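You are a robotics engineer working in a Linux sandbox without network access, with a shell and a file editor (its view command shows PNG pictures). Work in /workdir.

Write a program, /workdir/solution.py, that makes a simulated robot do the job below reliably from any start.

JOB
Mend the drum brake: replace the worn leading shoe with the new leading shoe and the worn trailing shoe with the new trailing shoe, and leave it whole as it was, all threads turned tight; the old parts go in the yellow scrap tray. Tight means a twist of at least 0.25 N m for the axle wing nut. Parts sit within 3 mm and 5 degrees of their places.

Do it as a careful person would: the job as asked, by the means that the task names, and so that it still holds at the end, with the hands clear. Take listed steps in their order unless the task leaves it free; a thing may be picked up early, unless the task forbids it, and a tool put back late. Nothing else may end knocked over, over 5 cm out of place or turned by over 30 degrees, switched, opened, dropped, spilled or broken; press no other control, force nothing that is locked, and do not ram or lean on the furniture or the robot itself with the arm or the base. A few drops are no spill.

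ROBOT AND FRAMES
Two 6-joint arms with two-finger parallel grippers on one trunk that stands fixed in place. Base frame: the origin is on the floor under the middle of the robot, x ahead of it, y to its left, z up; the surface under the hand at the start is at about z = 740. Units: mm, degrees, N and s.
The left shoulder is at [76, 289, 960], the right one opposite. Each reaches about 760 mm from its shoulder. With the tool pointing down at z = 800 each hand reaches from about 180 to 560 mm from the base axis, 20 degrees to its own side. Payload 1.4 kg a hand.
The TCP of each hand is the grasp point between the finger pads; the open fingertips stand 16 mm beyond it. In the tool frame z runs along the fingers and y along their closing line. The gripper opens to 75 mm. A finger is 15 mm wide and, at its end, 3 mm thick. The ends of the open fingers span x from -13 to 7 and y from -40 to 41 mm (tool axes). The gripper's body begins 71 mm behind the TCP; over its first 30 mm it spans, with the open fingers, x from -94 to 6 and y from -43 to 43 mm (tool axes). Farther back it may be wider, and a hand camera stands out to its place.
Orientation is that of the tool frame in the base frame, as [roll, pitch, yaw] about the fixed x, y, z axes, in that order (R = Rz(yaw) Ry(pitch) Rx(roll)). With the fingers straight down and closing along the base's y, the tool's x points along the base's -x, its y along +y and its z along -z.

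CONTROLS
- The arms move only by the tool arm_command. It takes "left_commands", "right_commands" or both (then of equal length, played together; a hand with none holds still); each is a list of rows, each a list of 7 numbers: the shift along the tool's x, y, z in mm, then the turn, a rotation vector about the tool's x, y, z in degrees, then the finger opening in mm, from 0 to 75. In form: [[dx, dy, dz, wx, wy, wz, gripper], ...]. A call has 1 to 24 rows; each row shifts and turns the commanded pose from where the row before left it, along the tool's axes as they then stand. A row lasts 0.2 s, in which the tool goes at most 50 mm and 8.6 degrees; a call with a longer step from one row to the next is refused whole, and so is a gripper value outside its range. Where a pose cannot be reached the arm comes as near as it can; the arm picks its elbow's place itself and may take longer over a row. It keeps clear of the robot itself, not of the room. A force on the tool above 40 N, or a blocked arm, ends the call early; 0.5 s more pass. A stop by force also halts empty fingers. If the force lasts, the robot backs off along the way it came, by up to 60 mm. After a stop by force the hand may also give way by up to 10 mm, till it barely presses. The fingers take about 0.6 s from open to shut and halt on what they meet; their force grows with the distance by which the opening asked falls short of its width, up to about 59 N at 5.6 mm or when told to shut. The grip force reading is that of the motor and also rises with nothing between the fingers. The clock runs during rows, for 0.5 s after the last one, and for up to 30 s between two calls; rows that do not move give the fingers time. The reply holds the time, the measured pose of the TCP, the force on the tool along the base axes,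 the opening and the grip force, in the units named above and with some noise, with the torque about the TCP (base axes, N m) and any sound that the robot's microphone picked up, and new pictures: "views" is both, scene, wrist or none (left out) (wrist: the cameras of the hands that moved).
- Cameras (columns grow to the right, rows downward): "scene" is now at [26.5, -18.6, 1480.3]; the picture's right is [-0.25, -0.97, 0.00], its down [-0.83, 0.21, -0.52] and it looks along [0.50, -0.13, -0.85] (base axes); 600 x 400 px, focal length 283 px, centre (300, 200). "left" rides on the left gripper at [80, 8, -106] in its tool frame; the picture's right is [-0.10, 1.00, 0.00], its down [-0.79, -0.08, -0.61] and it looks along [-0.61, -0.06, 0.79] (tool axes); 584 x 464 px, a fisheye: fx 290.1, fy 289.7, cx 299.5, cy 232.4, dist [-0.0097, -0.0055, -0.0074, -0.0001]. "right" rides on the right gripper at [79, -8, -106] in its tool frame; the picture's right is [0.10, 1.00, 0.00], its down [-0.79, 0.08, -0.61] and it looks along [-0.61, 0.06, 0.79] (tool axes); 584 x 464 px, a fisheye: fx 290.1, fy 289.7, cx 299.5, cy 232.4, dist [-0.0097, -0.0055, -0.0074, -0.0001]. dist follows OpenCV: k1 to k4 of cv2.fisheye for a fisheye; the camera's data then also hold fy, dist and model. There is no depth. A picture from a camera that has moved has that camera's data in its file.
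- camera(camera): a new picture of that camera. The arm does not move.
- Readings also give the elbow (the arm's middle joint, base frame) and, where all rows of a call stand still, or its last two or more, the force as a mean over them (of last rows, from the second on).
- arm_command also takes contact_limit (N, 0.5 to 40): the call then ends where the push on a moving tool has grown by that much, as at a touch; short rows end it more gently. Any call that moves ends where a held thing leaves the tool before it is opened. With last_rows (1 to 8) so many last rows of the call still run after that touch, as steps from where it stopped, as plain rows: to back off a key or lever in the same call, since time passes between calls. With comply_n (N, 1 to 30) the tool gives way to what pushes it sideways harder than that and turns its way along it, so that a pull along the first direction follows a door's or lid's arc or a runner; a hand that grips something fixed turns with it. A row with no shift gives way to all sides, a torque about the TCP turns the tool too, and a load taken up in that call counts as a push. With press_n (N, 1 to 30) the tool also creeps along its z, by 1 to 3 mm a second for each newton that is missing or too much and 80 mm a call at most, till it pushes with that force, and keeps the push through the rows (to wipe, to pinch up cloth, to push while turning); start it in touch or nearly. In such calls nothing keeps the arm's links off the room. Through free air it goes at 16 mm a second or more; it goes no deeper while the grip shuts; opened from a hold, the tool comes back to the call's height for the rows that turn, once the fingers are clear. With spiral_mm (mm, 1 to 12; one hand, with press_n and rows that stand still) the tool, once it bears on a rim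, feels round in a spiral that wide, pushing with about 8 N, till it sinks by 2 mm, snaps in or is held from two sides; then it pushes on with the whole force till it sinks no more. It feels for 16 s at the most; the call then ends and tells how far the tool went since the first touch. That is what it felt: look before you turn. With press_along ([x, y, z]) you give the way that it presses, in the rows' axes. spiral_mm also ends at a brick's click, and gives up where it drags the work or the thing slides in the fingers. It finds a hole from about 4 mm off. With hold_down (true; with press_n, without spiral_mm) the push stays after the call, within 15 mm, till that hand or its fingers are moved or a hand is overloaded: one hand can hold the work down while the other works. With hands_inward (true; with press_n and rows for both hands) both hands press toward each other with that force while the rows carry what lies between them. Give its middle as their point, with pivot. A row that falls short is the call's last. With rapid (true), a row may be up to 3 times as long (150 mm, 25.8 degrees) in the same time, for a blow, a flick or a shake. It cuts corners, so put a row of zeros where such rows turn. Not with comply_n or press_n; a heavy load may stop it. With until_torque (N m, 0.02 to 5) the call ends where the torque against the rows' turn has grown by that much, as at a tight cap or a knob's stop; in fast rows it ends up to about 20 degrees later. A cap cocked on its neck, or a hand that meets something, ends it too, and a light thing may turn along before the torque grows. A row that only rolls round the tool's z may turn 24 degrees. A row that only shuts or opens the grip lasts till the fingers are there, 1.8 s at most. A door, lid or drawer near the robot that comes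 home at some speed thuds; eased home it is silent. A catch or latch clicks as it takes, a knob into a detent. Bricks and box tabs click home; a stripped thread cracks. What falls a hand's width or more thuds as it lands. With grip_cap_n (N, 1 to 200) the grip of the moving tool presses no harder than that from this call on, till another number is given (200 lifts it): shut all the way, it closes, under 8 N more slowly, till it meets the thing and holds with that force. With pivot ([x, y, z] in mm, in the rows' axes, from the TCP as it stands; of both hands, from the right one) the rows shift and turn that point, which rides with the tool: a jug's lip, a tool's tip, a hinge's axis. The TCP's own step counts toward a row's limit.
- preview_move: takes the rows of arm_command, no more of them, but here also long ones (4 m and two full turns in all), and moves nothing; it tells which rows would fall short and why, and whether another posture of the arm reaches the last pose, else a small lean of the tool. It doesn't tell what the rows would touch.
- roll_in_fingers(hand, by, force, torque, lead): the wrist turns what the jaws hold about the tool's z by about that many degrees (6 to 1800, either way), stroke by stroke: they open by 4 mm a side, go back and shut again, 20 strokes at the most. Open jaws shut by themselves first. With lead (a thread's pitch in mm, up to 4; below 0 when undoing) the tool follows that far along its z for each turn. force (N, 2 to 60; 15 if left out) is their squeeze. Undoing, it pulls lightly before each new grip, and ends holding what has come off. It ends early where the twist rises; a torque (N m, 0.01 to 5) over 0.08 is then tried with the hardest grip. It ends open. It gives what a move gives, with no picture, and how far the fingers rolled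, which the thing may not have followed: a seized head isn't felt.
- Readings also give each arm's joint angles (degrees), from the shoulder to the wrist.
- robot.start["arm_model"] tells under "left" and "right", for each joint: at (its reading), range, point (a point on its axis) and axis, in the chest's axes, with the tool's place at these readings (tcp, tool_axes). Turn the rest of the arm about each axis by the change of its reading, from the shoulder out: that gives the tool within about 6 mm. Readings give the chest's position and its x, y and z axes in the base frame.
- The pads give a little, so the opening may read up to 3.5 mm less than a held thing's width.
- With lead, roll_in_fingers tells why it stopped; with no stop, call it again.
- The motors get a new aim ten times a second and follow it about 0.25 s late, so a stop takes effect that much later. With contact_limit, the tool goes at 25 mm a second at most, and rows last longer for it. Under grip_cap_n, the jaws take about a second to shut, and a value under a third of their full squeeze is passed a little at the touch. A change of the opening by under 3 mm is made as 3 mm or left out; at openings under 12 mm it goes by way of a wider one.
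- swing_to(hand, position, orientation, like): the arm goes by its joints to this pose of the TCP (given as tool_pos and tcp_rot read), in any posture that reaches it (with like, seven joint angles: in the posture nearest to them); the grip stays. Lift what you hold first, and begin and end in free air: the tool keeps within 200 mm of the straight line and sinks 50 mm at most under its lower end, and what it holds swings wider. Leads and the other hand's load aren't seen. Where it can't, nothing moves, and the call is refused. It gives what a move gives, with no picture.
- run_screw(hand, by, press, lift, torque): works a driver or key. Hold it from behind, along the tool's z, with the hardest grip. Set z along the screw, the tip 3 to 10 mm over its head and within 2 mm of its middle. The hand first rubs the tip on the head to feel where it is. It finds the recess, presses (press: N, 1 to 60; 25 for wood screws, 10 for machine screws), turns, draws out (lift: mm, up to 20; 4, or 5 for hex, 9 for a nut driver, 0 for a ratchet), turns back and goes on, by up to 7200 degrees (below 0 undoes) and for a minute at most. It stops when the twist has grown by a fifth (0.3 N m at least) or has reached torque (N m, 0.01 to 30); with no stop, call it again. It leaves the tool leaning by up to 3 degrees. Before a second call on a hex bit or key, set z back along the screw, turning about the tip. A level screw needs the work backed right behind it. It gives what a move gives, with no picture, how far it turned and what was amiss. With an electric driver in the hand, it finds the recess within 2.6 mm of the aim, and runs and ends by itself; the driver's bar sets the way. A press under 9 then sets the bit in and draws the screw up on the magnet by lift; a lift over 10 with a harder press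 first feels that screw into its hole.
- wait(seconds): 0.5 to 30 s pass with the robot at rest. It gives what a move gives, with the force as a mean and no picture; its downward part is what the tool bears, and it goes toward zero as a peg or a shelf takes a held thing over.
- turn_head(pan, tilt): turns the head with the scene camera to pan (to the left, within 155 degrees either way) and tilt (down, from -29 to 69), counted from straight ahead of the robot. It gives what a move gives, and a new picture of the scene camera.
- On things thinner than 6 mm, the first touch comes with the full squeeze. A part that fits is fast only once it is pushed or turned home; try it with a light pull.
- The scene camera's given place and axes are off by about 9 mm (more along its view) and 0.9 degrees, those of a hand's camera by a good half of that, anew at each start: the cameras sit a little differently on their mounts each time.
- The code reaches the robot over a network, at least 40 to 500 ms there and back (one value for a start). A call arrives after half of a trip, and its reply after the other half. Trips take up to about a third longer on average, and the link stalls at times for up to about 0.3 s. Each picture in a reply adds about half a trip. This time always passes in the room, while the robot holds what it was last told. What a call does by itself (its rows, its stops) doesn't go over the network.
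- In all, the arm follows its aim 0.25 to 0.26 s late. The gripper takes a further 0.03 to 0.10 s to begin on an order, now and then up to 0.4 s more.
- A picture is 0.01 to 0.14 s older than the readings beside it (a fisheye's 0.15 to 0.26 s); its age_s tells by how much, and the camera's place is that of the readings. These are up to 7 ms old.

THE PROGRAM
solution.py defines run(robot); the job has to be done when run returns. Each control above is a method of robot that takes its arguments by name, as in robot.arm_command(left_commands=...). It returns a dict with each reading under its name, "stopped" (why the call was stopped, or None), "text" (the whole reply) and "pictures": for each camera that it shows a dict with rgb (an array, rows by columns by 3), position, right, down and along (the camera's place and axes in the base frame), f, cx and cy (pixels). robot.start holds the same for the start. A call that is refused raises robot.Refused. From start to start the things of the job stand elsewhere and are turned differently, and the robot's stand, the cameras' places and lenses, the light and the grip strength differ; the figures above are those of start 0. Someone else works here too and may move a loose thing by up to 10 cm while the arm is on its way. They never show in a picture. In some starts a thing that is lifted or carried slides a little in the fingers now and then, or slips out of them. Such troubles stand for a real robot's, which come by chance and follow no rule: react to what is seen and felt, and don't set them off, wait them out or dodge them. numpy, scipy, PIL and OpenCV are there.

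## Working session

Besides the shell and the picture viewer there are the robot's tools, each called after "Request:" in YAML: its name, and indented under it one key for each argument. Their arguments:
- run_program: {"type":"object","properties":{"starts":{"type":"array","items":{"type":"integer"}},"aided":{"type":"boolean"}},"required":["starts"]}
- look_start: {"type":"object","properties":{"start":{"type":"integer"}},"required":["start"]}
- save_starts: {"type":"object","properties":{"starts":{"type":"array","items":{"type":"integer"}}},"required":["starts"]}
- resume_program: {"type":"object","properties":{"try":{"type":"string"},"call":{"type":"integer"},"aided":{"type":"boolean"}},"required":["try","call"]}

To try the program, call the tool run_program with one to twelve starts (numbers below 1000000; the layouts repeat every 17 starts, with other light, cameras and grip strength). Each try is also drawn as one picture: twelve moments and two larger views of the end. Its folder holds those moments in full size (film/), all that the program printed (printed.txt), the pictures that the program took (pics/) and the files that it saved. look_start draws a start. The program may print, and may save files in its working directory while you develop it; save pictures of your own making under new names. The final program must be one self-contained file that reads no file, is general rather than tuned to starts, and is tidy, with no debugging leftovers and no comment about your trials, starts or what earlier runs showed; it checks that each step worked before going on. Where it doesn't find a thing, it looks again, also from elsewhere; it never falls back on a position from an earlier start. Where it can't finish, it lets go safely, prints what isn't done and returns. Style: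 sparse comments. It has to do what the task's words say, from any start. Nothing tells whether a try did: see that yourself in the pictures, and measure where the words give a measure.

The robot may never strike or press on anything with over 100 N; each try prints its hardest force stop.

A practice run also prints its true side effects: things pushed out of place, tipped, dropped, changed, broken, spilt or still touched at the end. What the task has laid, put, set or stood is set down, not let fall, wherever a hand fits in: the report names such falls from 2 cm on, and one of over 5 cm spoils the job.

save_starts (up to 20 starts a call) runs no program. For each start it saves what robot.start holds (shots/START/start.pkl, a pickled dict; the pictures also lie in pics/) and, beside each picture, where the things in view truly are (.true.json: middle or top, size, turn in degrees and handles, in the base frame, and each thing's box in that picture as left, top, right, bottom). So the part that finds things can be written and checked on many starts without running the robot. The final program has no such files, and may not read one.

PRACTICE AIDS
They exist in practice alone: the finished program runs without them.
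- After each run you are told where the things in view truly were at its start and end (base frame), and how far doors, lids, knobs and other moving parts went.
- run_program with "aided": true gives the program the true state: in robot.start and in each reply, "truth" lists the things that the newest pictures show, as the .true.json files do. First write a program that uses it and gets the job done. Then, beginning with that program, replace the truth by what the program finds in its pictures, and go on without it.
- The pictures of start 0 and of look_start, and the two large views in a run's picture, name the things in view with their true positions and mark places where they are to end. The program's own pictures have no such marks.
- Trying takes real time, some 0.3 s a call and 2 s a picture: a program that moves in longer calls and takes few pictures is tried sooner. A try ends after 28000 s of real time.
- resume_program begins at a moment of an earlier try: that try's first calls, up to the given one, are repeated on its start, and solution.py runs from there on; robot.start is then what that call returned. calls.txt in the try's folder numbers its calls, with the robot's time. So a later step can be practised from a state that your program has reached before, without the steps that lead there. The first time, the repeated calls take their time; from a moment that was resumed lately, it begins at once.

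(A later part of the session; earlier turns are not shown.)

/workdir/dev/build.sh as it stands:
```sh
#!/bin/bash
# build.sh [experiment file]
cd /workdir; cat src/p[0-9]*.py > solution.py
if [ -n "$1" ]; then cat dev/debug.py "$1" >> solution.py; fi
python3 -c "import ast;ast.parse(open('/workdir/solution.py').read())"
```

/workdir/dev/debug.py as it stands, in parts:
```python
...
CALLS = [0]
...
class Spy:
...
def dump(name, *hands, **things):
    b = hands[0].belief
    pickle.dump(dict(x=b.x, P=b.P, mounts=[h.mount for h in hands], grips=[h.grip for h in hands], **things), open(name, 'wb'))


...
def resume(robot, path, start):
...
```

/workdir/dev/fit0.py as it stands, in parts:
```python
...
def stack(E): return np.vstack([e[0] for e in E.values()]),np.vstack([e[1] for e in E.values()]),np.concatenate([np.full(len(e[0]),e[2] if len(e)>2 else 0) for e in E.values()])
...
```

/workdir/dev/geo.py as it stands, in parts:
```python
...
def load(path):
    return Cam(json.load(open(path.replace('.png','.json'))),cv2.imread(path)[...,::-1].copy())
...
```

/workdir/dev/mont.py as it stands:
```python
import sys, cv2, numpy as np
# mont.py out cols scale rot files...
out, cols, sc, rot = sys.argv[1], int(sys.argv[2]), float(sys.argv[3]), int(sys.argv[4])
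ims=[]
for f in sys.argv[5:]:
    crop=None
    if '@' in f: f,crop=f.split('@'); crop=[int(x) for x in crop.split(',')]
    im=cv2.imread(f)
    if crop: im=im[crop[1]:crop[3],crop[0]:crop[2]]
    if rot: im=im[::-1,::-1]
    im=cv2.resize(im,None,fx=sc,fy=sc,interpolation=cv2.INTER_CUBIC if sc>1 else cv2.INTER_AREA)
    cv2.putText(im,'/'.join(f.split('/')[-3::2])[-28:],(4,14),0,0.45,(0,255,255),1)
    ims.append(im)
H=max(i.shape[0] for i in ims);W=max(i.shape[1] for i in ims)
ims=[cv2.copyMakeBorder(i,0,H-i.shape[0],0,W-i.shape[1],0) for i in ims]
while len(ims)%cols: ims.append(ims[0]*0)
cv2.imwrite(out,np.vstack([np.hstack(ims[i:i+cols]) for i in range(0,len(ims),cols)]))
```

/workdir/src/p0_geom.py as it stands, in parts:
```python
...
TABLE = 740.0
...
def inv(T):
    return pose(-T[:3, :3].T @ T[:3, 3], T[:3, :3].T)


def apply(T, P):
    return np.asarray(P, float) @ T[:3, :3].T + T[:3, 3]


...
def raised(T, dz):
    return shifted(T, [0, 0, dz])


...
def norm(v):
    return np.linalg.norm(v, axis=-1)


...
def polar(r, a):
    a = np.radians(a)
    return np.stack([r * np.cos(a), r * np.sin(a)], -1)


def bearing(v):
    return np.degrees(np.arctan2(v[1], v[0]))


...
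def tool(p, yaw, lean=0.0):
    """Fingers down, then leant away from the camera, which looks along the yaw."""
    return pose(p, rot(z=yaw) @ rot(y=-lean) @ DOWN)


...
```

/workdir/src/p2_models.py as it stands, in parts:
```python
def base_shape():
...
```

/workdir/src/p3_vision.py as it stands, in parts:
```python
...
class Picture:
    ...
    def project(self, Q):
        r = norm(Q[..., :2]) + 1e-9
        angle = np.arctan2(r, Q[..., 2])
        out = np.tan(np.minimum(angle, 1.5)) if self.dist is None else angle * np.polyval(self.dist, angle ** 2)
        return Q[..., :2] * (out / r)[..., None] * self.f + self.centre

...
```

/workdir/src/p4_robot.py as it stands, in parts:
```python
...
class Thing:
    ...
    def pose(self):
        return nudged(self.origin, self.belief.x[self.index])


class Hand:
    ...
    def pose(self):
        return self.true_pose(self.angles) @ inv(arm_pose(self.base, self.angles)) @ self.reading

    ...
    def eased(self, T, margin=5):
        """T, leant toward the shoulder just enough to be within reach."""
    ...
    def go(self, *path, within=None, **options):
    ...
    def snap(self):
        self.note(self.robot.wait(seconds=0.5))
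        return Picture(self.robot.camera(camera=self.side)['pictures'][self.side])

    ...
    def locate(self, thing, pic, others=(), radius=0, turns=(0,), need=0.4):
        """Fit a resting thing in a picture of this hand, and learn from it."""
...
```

```bash
cd /workdir; cut -c1-220 runs/010_start8/printed.txt | head -34; ls runs/010_start8/ runs/010_start8/pics/*.png | tr '\n' ' '; python3 dev/mont.py /tmp/a.png 4 0.8 1 $(ls runs/010_start8/pics/*_left.png | tail -19 | sed -n '1,4p;7,9p;12p;15,19p')
```

```text
  see 1 left brake sup 0.83 n 277 inn [ 0.3  4.   0.1  0.1 -0.  -0.2] at [490.3  74.8 740.1] 0.5 call 267
{'name': 'axle wing nut', 'centre': [485.0, 77.0, 858.0], 'size': [48.0, 19.0, 24.0], 'yaw': -102.0, 'tilt': 0, 'foot_top_z': [846.0, 870.0]}
  see 2 left brake sup 0.77 n 271 inn [-0.1 -0.5 -0.5 -0.   0.1  0. ] at [490.3  74.8 740.1] 0.6 call 272
nut left call 278 p [489.9  79.7 872.5] a [-24.2  52.5  91.6 175.9  18.2 -61.3] w 17.5 gf 28.1 F [ 0.7 -0.4  0.4] M [0.01, -0.03, -0.06]
{'name': 'axle wing nut', 'centre': [485.0, 77.0, 858.0], 'size': [48.0, 19.0, 24.0], 'yaw': -102.0, 'tilt': 0, 'foot_top_z': [846.0, 870.0]}
lifted left call 281 p [491.4  79.9 873.8] a [-24.2  54.8  89.3 177.1  18.2 -61.4] w 17.5 gf 28.6 F [ 6.  -4.  -5.8] M [0.05, 0.0, 0.05]
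{'name': 'axle wing nut', 'centre': [485.0, 77.0, 858.0], 'size': [48.0, 19.0, 24.0], 'yaw': -102.0, 'tilt': 0, 'foot_top_z': [846.0, 870.0]}
  call 284 arm_command {'stopped': 'stopped in row 4 (left hand): the held thing left the tool; the commanded pose is now the measured one', 'stopped in row 4 (left hand)': 'the held thing left the tool; the commanded po
{'name': 'axle wing nut', 'centre': [485.0, 77.0, 858.0], 'size': [48.0, 19.0, 24.0], 'yaw': -57.0, 'tilt': 0, 'foot_top_z': [846.0, 870.0]}
down left call 289 p [329.5 250.3 761.5] a [ -9.2  18.2 145.2 166.4   4.7 -12.3] w 0.0 gf 12.8 F [-0.8  0.3  0.8] M [-0.01, -0.06, 0.0]
{'name': 'axle wing nut', 'centre': [485.0, 77.0, 858.0], 'size': [48.0, 19.0, 24.0], 'yaw': -57.0, 'tilt': 0, 'foot_top_z': [846.0, 870.0]}
{'name': 'axle wing nut', 'centre': [485.0, 77.0, 858.0], 'size': [48.0, 19.0, 24.0], 'yaw': -57.0, 'tilt': 0, 'foot_top_z': [846.0, 870.0]}
  see 3 left brake sup 0.95 n 333 inn [ 0.1 -1.  -0.8  0.1 -0.3  0.2] at [490.3  74.8 740.1] 0.6 call 300
  see 4 left brake sup 0.89 n 323 inn [ 1.5 -1.5 -0.3  0.1 -0.  -0. ] at [490.3  74.7 740. ] 0.6 call 305
before left call 308 p [487.   76.1 837.2] a [-26.5  47.7 104.6 165.8   1.   -2.7] w 74.9 gf 0.0 F [-1.1  0.9 -0.8] M [-0.04, 0.0, 0.05]
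drum left call 309 p [487.3  76.5 837.2] a [-26.5  47.7 104.6 165.8   0.9  -2.8] w 53.5 gf 51.1 F [ 1.1 -0.3  0.3] M [0.01, 0.01, 0.03]
95 left call 312 p [487.4  76.9 837.5] a [-26.5  47.6 104.7 165.7   0.9  -2.9] w 53.5 gf 50.5 F [ 1.7 -0.8 -2.2] M [0.0, 0.0, 0.01]
{'name': 'brake drum', 'centre': [485.0, 77.0, 807.0], 'size': [128.0, 128.0, 60.0], 'yaw': -91.0, 'tilt': 0, 'foot_top_z': [777.0, 837.0]} [485.0, 77.0, 798.0]
110 left call 315 p [487.1  76.9 847.2] a [-26.5  46.7 103.1 165.5   1.   -2.9] w 53.5 gf 51.6 F [ 2.4 -0.6 -6. ] M [-0.06, 0.03, 0.01]
{'name': 'brake drum', 'centre': [485.0, 77.0, 816.0], 'size': [128.0, 128.0, 60.0], 'yaw': -91.0, 'tilt': 0, 'foot_top_z': [786.0, 847.0]} [485.0, 77.0, 798.0]
130 left call 318 p [486.4  77.2 877.1] a [-26.5  45.9  96.8 166.    1.   -3. ] w 53.5 gf 50.7 F [ 0.2  1.  -4.9] M [-0.03, -0.07, 0.03]
{'name': 'brake drum', 'centre': [485.0, 77.0, 846.0], 'size': [128.0, 128.0, 60.0], 'yaw': -91.0, 'tilt': 0, 'foot_top_z': [816.0, 877.0]} [485.0, 77.0, 798.0]
150 left call 321 p [486.   77.6 898.5] a [-26.5  45.9  91.8 166.4   0.9  -3.1] w 53.5 gf 50.9 F [ 1.7 -0.3 -4.6] M [-0.02, -0.01, 0.01]
{'name': 'brake drum', 'centre': [484.0, 77.0, 867.0], 'size': [128.0, 128.0, 60.0], 'yaw': -91.0, 'tilt': 0, 'foot_top_z': [837.0, 898.0]} [485.0, 77.0, 798.0]
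170 left call 324 p [477.4  81.5 919.6] a [-26.5  45.   87.5 167.8   1.   -2.9] w 53.5 gf 51.1 F [-1.4  1.  -5. ] M [-0.03, 0.03, 0.0]
{'name': 'brake drum', 'centre': [475.0, 80.0, 888.0], 'size': [128.0, 128.0, 60.0], 'yaw': -91.0, 'tilt': 1, 'foot_top_z': [856.0, 920.0]} [485.0, 77.0, 798.0]
185 left call 327 p [485.2  76.1 936. ] a [-26.5  45.6  83.6 165.6   1.3  -3. ] w 53.5 gf 51.2 F [-1.6  0.8 -5.1] M [-0.01, 0.03, -0.01]
{'name': 'brake drum', 'centre': [484.0, 75.0, 905.0], 'size': [128.0, 128.0, 60.0], 'yaw': -91.0, 'tilt': 1, 'foot_top_z': [873.0, 936.0]} [485.0, 77.0, 798.0]
over left call 332 p [292.4 116.3 821.4] a [-37.2  11.3 129.1 165.   -2.9   7.1] w 53.5 gf 51.6 F [-0.2 -0.1 -3.9] M [0.02, 0.02, -0.02]
{'name': 'brake drum', 'centre': [288.0, 113.0, 794.0], 'size': [128.0, 128.0, 60.0], 'yaw': -91.0, 'tilt': 2, 'foot_top_z': [761.0, 826.0]}
down left call 333 p [292.7 121.3 797.7] a [-36.5  14.9 135.  165.5  -2.8   6.4] w 53.5 gf 51.2 F [ 0.  -0.4 -1.9] M [0.08, 0.15, 0.03]
{'name': 'brake drum', 'centre': [288.0, 119.0, 771.0], 'size': [128.0, 128.0, 60.0], 'yaw': -91.0, 'tilt': 1, 'foot_top_z': [740.0, 802.0]}
{'name': 'brake drum', 'centre': [287.0, 119.0, 770.0], 'size': [128.0, 128.0, 60.0], 'yaw': -91.0, 'tilt': 0, 'foot_top_z': [740.0, 800.0]}
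  see 5 left brake sup 0.94 n 174 inn [-1.   2.9  0.2  0.1  0.3  0.4] at [490.3  74.7 740. ] 0.6 call 343
runs/010_start8/pics/302_left.png runs/010_start8/pics/308_left.png runs/010_start8/pics/313_left.png runs/010_start8/pics/322_left.png runs/010_start8/pics/325_left.png runs/010_start8/pics/328_left.png runs/010_start8/pics/334_left.png runs/010_start8/pics/338_left.png runs/010_start8/pics/343_left.png runs/010_start8/pics/348_left.png runs/010_start8/pics/354_left.png runs/010_start8/pics/358_left.png runs/010_start8/pics/361_left.png runs/010_start8/pics/364_left.png runs/010_start8/pics/367_left.png runs/010_start8/pics/370_left.png runs/010_start8/pics/373_left.png runs/010_start8/pics/376_left.png runs/010_start8/pics/379_left.png runs/010_start8/pics/384_left.png runs/010_start8/pics/388_left.png  runs/010_start8/: calls.txt film film.png log.pkl ov001.jpg ov002.jpg ov003.jpg ov004.jpg ov005.jpg pics printed.txt s311.pkl s343.pkl solution.py 
```

View /tmp/a.png

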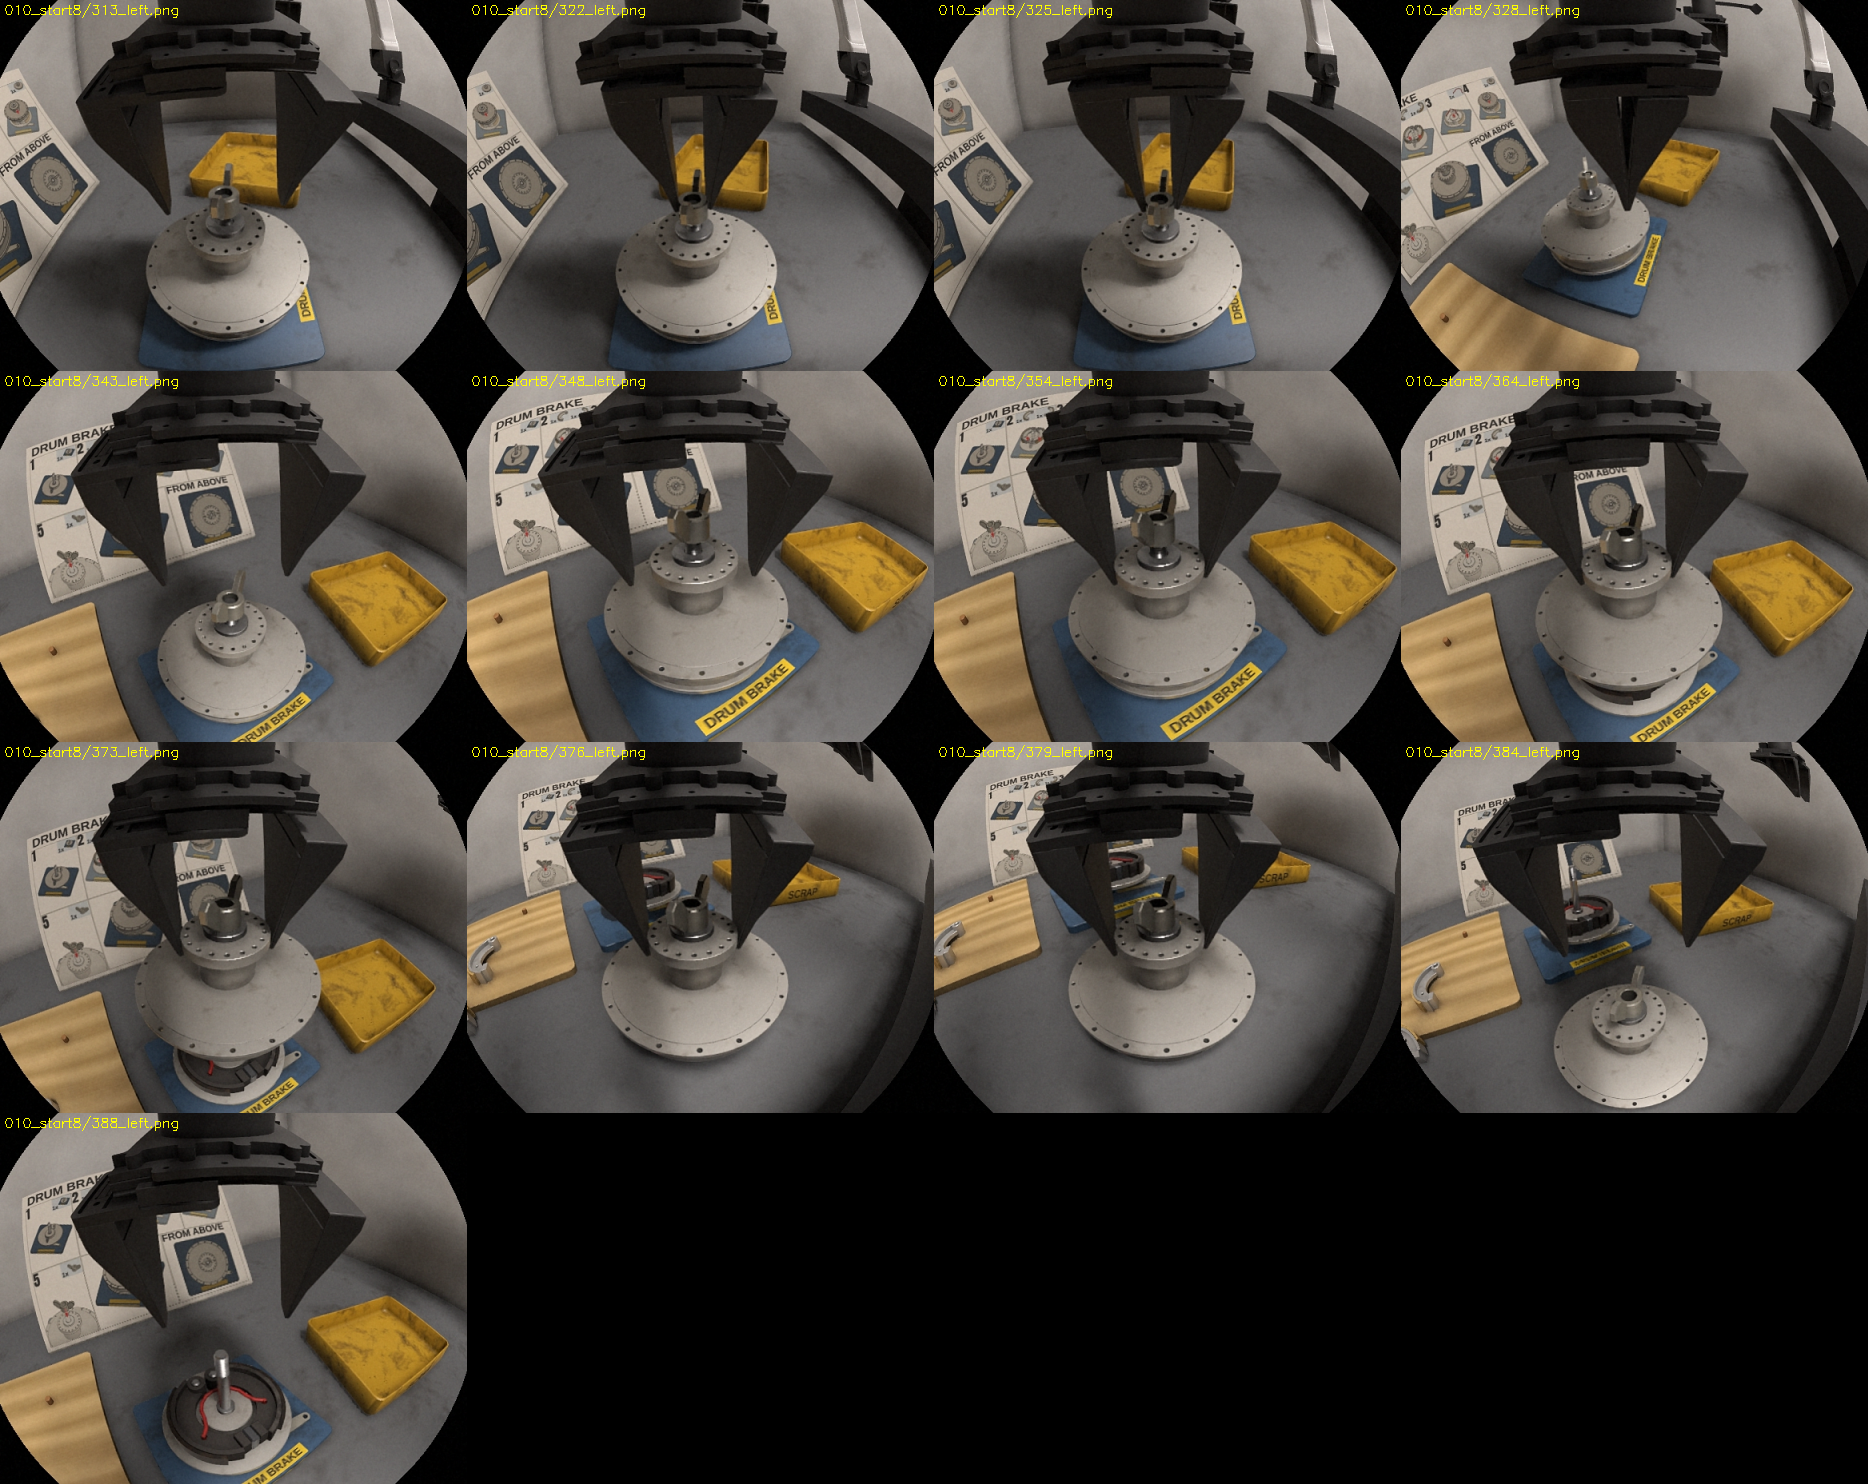

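```bash
cd /workdir; cat > dev/x5.py <<'E'


def run(robot):
    robot = Spy(robot)
    B, L, R, brake = resume(robot, '/workdir/runs/010_start8/s343.pkl', 8)
    brake.shape = base_shape()
    c = brake.pose[:3, 3]; az = bearing(c - L.base)
    views = []
    def V(yaw, lean, fwd, z):
        T = L.eased(tool([*(c[:2] + polar(fwd, yaw)), TABLE + z], yaw, lean))
        L.go(L.eased(pose([*L.pose[:2, 3], TABLE + 150], L.pose[:3, :3])), L.eased(pose([*T[:2, 3], TABLE + 150], T[:3, :3])), T, within=3)
        p = L.snap()
        L.locate(brake, p, radius=10)
        views.append(dict(rgb=p.rgb, cam=L.pose @ L.mount, brake=brake.pose, f=p.f, c=p.centre, dist=p.dist, tag=(yaw, lean, fwd, z), width=L.width))
        pickle.dump(views, open('views.pkl', 'wb'))
    for a in [(0, 20, 75, 130), (0, 15, 45, 135), (-30, 25, -20, 75), (0, 25, -25, 72), (40, 25, -25, 72), (60, 22, 25, 130), (-70, 25, -25, 72), (-90, 25, 20, 130), (-90, 40, -30, 72), (-30, 45, -45, 72)]:
        V(*a)
    L.go(raised(L.pose, 80))
    dump('s%d.pkl' % CALLS[0], L, R, brake=brake.origin)
E
dev/build.sh dev/x5.py
```

```text
(no output)
```

Request:
resume_program:
  try: "runs/010_start8"
  call: 343
  aided: true

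```text
start 8: the program ran to its end; ended at 535 s after 45 calls; force stops 0; side effects: none; picture: runs/011_start8/film.png
truly, at the start (base frame, mm): brake back plate middle [485.0, 77.0, 798.0], turned -90.0 degrees; new leading shoe middle [381.0, 373.0, 755.0], turned -4.0 degrees; new trailing shoe middle [475.0, 328.0, 758.0], turned 90.0 degrees; brake drum middle [485.0, 77.0, 807.0], turned -90.0 degrees; axle wing nut middle [485.0, 77.0, 849.0], turned -90.0 degrees; tray top [435.0, -164.0, 744.0], turned -107.0 degrees; yellow scrap tray middle [435.0, -164.0, 757.0], turned -107.0 degrees; brake parts board middle [545.0, 342.0, 749.0], turned -90.0 degrees
truly, at the end (base frame, mm): brake back plate middle [485.0, 77.0, 798.0], turned -90.0 degrees; new leading shoe middle [381.0, 373.0, 755.0], turned -4.0 degrees; new trailing shoe middle [475.0, 328.0, 758.0], turned 90.0 degrees; red horseshoe spring middle [488.0, 77.0, 785.0], turned -90.0 degrees; brake drum middle [287.0, 119.0, 770.0], turned -91.0 degrees; axle wing nut middle [287.0, 119.0, 812.0], turned -57.0 degrees; worn leading shoe middle [485.0, 50.0, 785.0], turned -90.0 degrees; worn trailing shoe middle [485.0, 103.0, 785.0], turned 90.0 degrees; tray top [435.0, -164.0, 744.0], turned -107.0 degrees; brake parts board middle [545.0, 342.0, 749.0], turned -90.0 degrees; yellow scrap tray middle [435.0, -164.0, 757.0], turned -107.0 degrees; drum brake leaflet middle [825.0, 62.0, 873.0], turned -92.0 degrees
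  see 1 left brake sup 0.88 n 67 inn [ 8.2 -5.8  3.4 -0.4 -0.3 -0.1] at [491.4  74.3 740. ] 0.3 call 350
  see 2 left brake sup 0.91 n 78 inn [-0.8 -1.3  0.1 -0.2  0.2 -0.2] at [491.5  74.4 740. ] 0.4 call 354
  call 355 arm_command {'stopped': 'stopped in row 9 (left hand): the arm was blocked; the commanded pose is now the measured one', 'stops so far': 1, 'stopped in row 9 (left hand)': 'the arm was blocked; the commanded pose is now the measured one'}
  call 356 wait {'stops so far': 1}
  see 3 left brake sup 0.86 n 183 inn [-0.1  0.  -2.2  0.4  0.1 -0. ] at [491.7  74.3 740. ] 0.4 call 357
  call 358 arm_command {'stops so far': 1}
  call 359 arm_command {'stops so far': 1}
  call 360 arm_command {'stops so far': 1}
  call 361 wait {'stops so far': 1}
  see 4 left brake sup 0.85 n 208 inn [-2.1  1.2 -1.8  0.1  0.1 -0. ] at [491.6  74.3 740. ] 0.4 call 362
  call 363 arm_command {'stops so far': 1}
  call 364 arm_command {'stops so far': 1}
  call 365 arm_command {'stops so far': 1}
  call 366 wait {'stops so far': 1}
  see 5 left brake sup 0.85 n 199 inn [-0.5  4.2  0.9 -0.   0.   0.1] at [491.7  74.3 740. ] 0.4 call 367
  call 368 arm_command {'stops so far': 1}
  call 369 arm_command {'stops so far': 1}
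  call 370 arm_command {'stops so far': 1}
  call 371 arm_command {'stops so far': 1}
  call 372 wait {'stops so far': 1}
  see 6 left brake sup 0.75 n 136 inn [-0.4  0.9  0.6  0.1  0.1 -0.1] at [491.6  74.3 740. ] 0.4 call 373
  call 374 arm_command {'stops so far': 1}
  call 375 arm_command {'stops so far': 1}
  call 376 wait {'stops so far': 1}
  see 7 left brake sup 0.93 n 182 inn [-0.8 -2.4 -1.5 -0.2  0.3  0. ] at [491.7  74.3 740. ] 0.5 call 377
  call 378 arm_command {'stops so far': 1}
  call 379 wait {'stops so far': 1}
  see 8 left brake sup 0.80 n 150 inn [-3.9 -1.4  1.7 -0.1  0.3 -0.1] at [491.7  74.3 740. ] 0.3 call 380
  call 381 arm_command {'stops so far': 1}
  call 382 arm_command {'stops so far': 1}
  call 383 wait {'stops so far': 1}
  see 9 left brake sup 0.76 n 159 inn [ 2.3  2.  -1.9  0.1  0.   0.2] at [491.6  74.4 740. ] 0.3 call 384
  call 385 arm_command {'stops so far': 1}
  call 386 wait {'stops so far': 1}
  see 10 left brake sup 0.64 n 199 inn [ 2.9 -3.5  0.3 -0.1  0.2  0.2] at [491.4  74.6 740. ] 0.4 call 387
  call 388 arm_command {'stops so far': 1}
```

```bash
cd /workdir; cat > dev/v1.py <<'E'
import sys,pickle
exec(open('/workdir/src/p0_geom.py').read()); exec(open('/workdir/src/p1_shape.py').read()); exec(open('/workdir/src/p2_models.py').read()); exec(open('/workdir/src/p3_vision.py').read())
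def pic_of(v):
    c=v['cam']; return Picture(dict(rgb=v['rgb'],position=c[:3,3],right=c[:3,0],down=c[:3,1],along=c[:3,2],f=v['f'][0],fy=v['f'][1],cx=v['c'][0],cy=v['c'][1],dist=v['dist'][:-1][::-1]))
def crop(p,M,c,size,out=620,gain=None):
    o=p.project(apply(M,c))-size/2; sc=out/size
    im=cv2.warpAffine(p.rgb,np.array([[sc,0,-o[0]*sc],[0,sc,-o[1]*sc]]),(out,out),flags=cv2.INTER_CUBIC)
    im=(255*np.clip(im/np.percentile(im,98),0,1)**0.7).astype(np.uint8)
    return np.ascontiguousarray(im[::-1,::-1,::-1])
def grid(ims,cols):
    ims=list(ims)
    while len(ims)%cols: ims.append(ims[0]*0)
    return np.vstack([np.hstack(ims[i:i+cols]) for i in range(0,len(ims),cols)])
E
python3 - <<'E'
exec(open('/workdir/dev/v1.py').read())
V=pickle.load(open('/workdir/runs/011_start8/views.pkl','rb'))
ims=[]
for i,v in enumerate(V):
    p=pic_of(v); M=inv(v['cam'])@v['brake']; im=crop(p,M,[0,0,50],290*150/norm(apply(M,[0,0,50])))
    cv2.putText(im,'%d %s'%(i,v['tag']),(4,20),0,.6,(0,255,255),1); ims.append(im)
cv2.imwrite('/tmp/a.png',grid([ims[i] for i in (0,2,3,4,6,8,9,5,7)],3))
E
```

```text
(no output)
```

View /tmp/a.png

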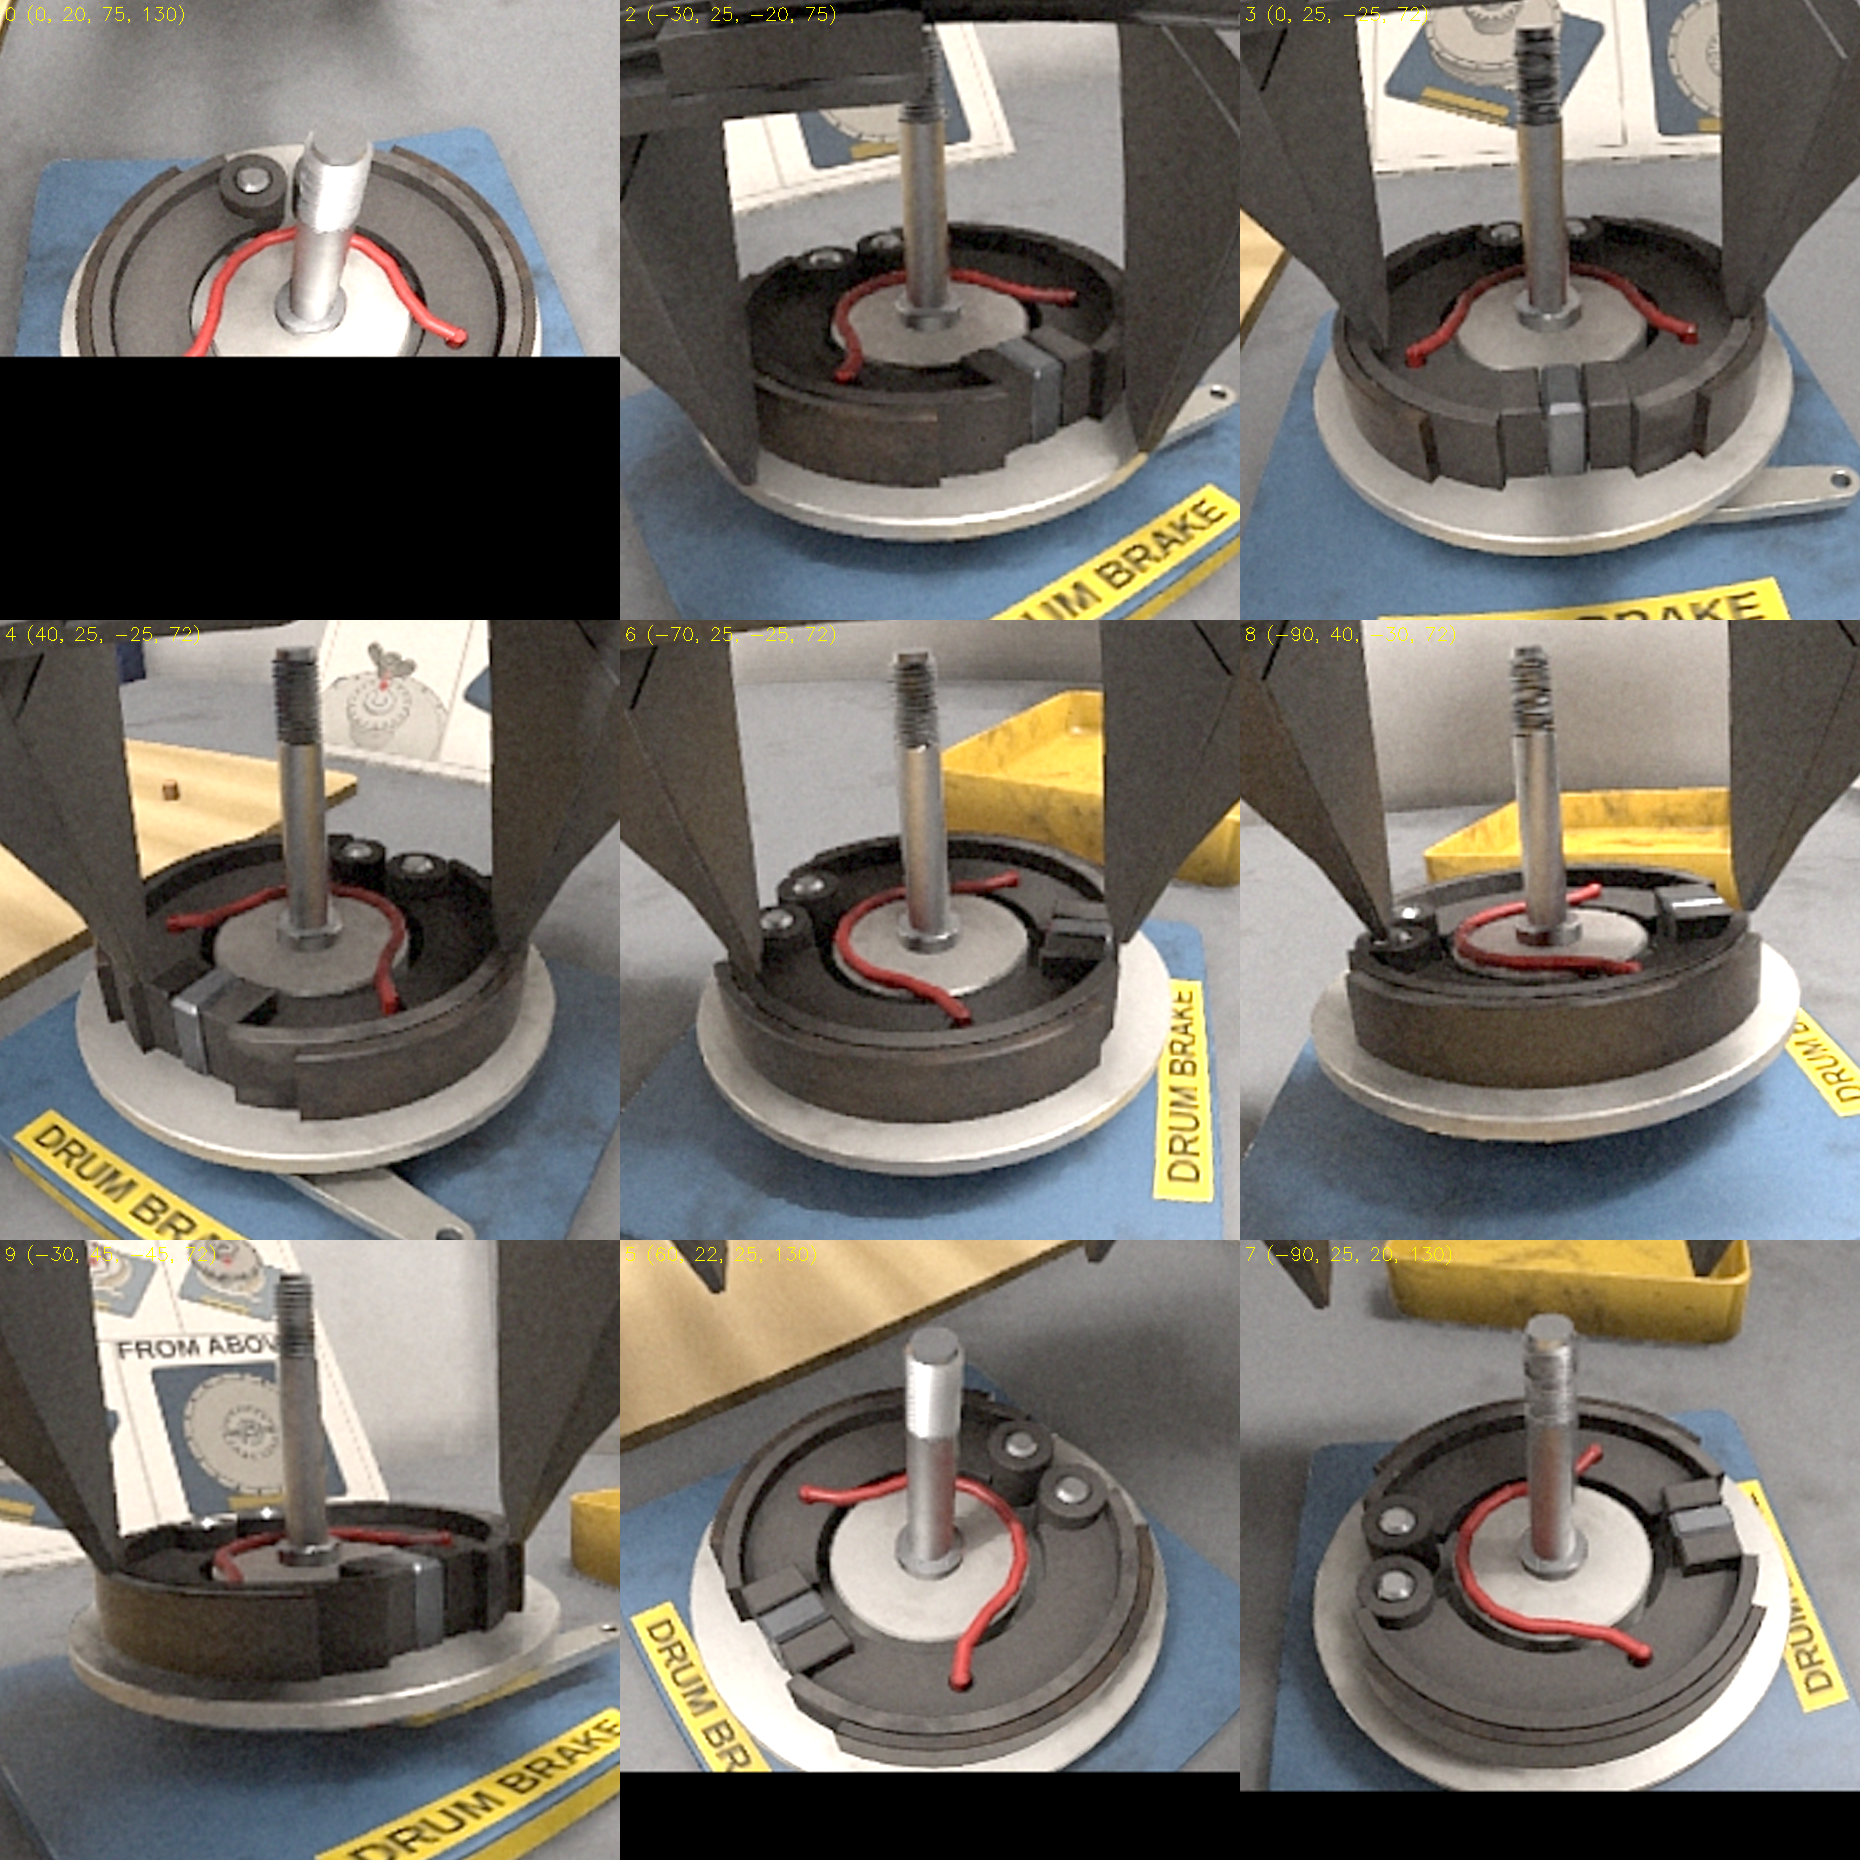

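```bash
cd /workdir; cat >> dev/v1.py <<'E'
def plane(p,M,z,xr,yr,res=0.12,tick=5,gam=.6):
    X,Y=np.meshgrid(np.arange(xr[1],xr[0],-res),np.arange(yr[1],yr[0],-res),indexing='ij')
    uv=p.project(apply(M,np.stack([X,Y,X*0+z],-1))).astype(np.float32)
    im=cv2.remap(p.rgb,uv[...,0],uv[...,1],cv2.INTER_CUBIC)
    im=np.ascontiguousarray((255*np.clip(im/np.percentile(im,97),0,1)**gam).astype(np.uint8)[...,::-1])
    for x in range(int(np.ceil(xr[0]/tick))*tick,int(xr[1])+1,tick):
        for y in range(int(np.ceil(yr[0]/tick))*tick,int(yr[1])+1,tick):
            q=(int((yr[1]-y)/res),int((xr[1]-x)/res))
            cv2.circle(im,q,1,(255,0,0) if x%10==0 and y%10==0 else (0,200,0),-1)
            if x%10==0 and y+tick>yr[1]: cv2.putText(im,str(x),(2,q[1]+4),0,.4,(0,255,255),1)
            if y%10==0 and x+tick>xr[1]: cv2.putText(im,str(y),(q[0]-8,12),0,.4,(0,255,255),1)
    return im
def logs(path):
    out=[]
    with open(path,'rb') as f:
        while True:
            try: out.append(pickle.load(f))
            except EOFError: return out
np.set_printoptions(precision=2,suppress=True,linewidth=200)
E
python3 - <<'E'
exec(open('/workdir/dev/v1.py').read())
V=pickle.load(open('/workdir/runs/011_start8/views.pkl','rb'))
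for l in logs('/workdir/runs/011_start8/log.pkl'):
    if l[0] in(353,355,356,360,361): print(l[0],l[1],np.array(l[2].get('left_commands',[[0]])).round(1),l[3]['text'][:900])
ims=[]
for i in (5,7):
    v=V[i];p=pic_of(v); M=inv(v['cam'])@v['brake']; ims.append(plane(p,M,54,(-56,56),(-56,56)))
for i in (0,1):
    v=V[i];p=pic_of(v); M=inv(v['cam'])@v['brake']; ims.append(plane(p,M,54,(-56,56),(-56,56)))
cv2.imwrite('/tmp/a.png',grid(ims,2))
E
```

```text
353 wait [[0]] t: 490.8
left_tool_pos: [540.3, 83.2, 872.0]
left_tcp_rot: [-179.2, 15.6, 179.0]
left_force: [0.2, -1.0, -0.8]
left_mean force: [0.89, -0.24, 0.15]
left_moment: [0.01, 0.04, -0.02]
left_gripper_width: 74.9
left_grip_force: 0.1
left_joint angles: [24.2, 63.4, 0.0, 31.8, 70.1, 95.3, 22.3]
left_elbow: [293.9, 195.0, 1077.9]
right_tool_pos: [329.8, -330.8, 998.5]
right_tcp_rot: [-179.9, 0.0, 179.9]
right_force: [0.3, 0.4, -0.4]
right_mean force: [-0.11, 0.01, -0.15]
right_moment: [0.0, 0.03, 0.0]
right_gripper_width: 74.9
right_grip_force: 0.0
right_joint angles: [-5.6, 9.5, 0.0, 90.0, 80.4, 90.1, -5.5]
right_elbow: [122.9, -306.2, 1220.0]
chest position: [-0.0, 0.0, 960.1]
chest axes: [[1.0, 0.0, 0.0], [0.0, 1.0, 0.0], [0.0, 0.0, 1.0]]
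head pan, tilt: [7.4, 59.2]
355 arm_command [[ -3.8  -0.3 -12.8   0.4  -0.9  -0.1  75. ]
 [ 13.4   2.2  -3.3   1.8  -0.4   5.8  75. ]
 [ 12.9   0.5  -3.5   1.8  -0.4   5.8  75. ]
 [ 12.6  -1.   -3.6   1.8  -0.4   5.8  75. ]
 [ 12.2  -2.4  -3.6   1.8  -0.4   5.8  75. ]
 [ 11.8  -3.7  -3.6   1.8  -0.4   5.8  75. ]
 [  8.9   0.3  23.1  -0.    0.    0.   75. ]
 [  8.8   0.3  23.1  -0.    0.   -0.   75. ]
 [  8.7   0.3  23.   -0.    0.   -0.   75. ]] t: 493.9
left_tool_pos: [459.9, 100.2, 798.1]
left_tcp_rot: [-178.7, 16.8, 149.2]
left_force: [-4.1, 2.0, -0.8]
left_moment: [0.01, -0.01, -0.01]
left_gripper_width: 74.9
left_grip_force: 0.1
left_joint angles: [26.0, 41.9, 0.0, 89.2, 32.3, 87.3, -4.6]
left_elbow: [236.1, 213.9, 1157.2]
right_tool_pos: [329.8, -331.1, 998.5]
right_tcp_rot: [-179.9, 0.0, 179.9]
right_force: [-0.7, -0.5, 0.0]
right_moment: [-0.05, -0.03, -0.03]
right_gripper_width: 74.9
right_grip_force: 0.1
right_joint angles: [-5.6, 9.6, 0.0, 90.0, 80.4, 90.1, -5.5]
right_elbow: [124.1, -306.1, 1219.9]
left joints allow a turn about the tool's z of: [110.0, -120.0]
chest position: [-0.0, 0.0, 960.1]
chest axes: [[1.0, 0.0, 0.0], [0.0, 1.0, 0.0], [0.0, 0.0, 1.0]]
head pan, tilt: [7.4, 59.2]
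stops so far: 1
stopped in row 9 (left hand): the arm was blocked; the commanded pose is now the measured one
356 wait [[0]] t: 495.0
left_tool_pos: [446.9, 108.5, 792.7]
left_tcp_rot: [-178.9, 13.8, 149.3]
left_force: [-5.9, 3.4, -1.0]
left_mean force: [-4.04, 2.37, -0.8]
left_moment: [-0.04, -0.04, 0.15]
left_gripper_width: 74.9
left_grip_force: 0.0
left_joint angles: [25.9, 41.8, 0.0, 90.4, 34.2, 87.8, -4.6]
left_elbow: [236.1, 213.9, 1157.2]
right_tool_pos: [329.8, -331.0, 998.5]
right_tcp_rot: [-179.9, 0.0, 179.9]
right_force: [0.2, 0.1, -0.6]
right_mean force: [-0.37, -0.15, -0.51]
right_moment: [0.01, -0.01, 0.01]
right_gripper_width: 74.9
right_grip_force: 0.1
right_joint angles: [-5.6, 9.5, 0.0, 90.0, 80.4, 90.1, -5.5]
right_elbow: [122.9, -305.9, 1220.0]
chest position: [-0.0, 0.0, 960.1]
chest axes: [[1.0, 0.0, 0.0], [0.0, 1.0, 0.0], [0.0, 0.0, 1.0]]
head pan, tilt: [7.4, 59.2]
stops so far: 1
360 arm_command [[ 6.1  0.8  0.4 -0.3  0.7  0.2 75. ]] t: 499.9
left_tool_pos: [466.9, 84.9, 804.7]
left_tcp_rot: [177.3, 19.9, 177.4]
left_force: [2.3, -1.1, 0.8]
left_moment: [0.02, 0.05, -0.06]
left_gripper_width: 74.9
left_grip_force: 0.1
left_joint angles: [29.6, 43.0, 0.0, 85.6, 34.7, 101.3, 25.8]
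left_elbow: [234.0, 201.1, 1153.3]
right_tool_pos: [329.8, -331.0, 998.5]
right_tcp_rot: [-179.9, 0.0, 179.9]
right_force: [-0.5, -0.2, -0.3]
right_moment: [0.0, -0.02, 0.01]
right_gripper_width: 74.9
right_grip_force: 0.1
right_joint angles: [-5.6, 9.6, 0.0, 90.0, 80.4, 90.1, -5.5]
right_elbow: [124.0, -306.1, 1219.8]
left joints allow a turn about the tool's z of: [150.0, -90.0]
chest position: [-0.0, 0.0, 960.1]
chest axes: [[1.0, 0.0, 0.0], [0.0, 1.0, 0.0], [0.0, 0.0, 1.0]]
head pan, tilt: [7.4, 59.2]
stops so far: 1
361 wait [[0]] t: 501.0
left_tool_pos: [467.0, 85.3, 804.5]
left_tcp_rot: [177.3, 19.8, 177.4]
left_force: [0.9, -0.8, 1.3]
left_mean force: [0.77, -0.36, 0.01]
left_moment: [-0.06, 0.01, 0.01]
left_gripper_width: 74.9
left_grip_force: 0.1
left_joint angles: [29.5, 43.1, 0.0, 85.6, 34.7, 101.3, 25.7]
left_elbow: [234.0, 201.1, 1153.3]
right_tool_pos: [329.8, -331.0, 998.5]
right_tcp_rot: [-179.9, 0.0, 179.9]
right_force: [-0.8, -0.1, -0.2]
right_mean force: [-0.52, -0.07, -0.06]
right_moment: [0.02, 0.03, 0.01]
right_gripper_width: 74.9
right_grip_force: 0.0
right_joint angles: [-5.6, 9.6, 0.0, 90.0, 80.4, 90.1, -5.5]
right_elbow: [124.0, -306.1, 1219.8]
chest position: [-0.0, 0.0, 960.1]
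chest axes: [[1.0, 0.0, 0.0], [0.0, 1.0, 0.0], [0.0, 0.0, 1.0]]
head pan, tilt: [7.4, 59.2]
stops so far: 1
```

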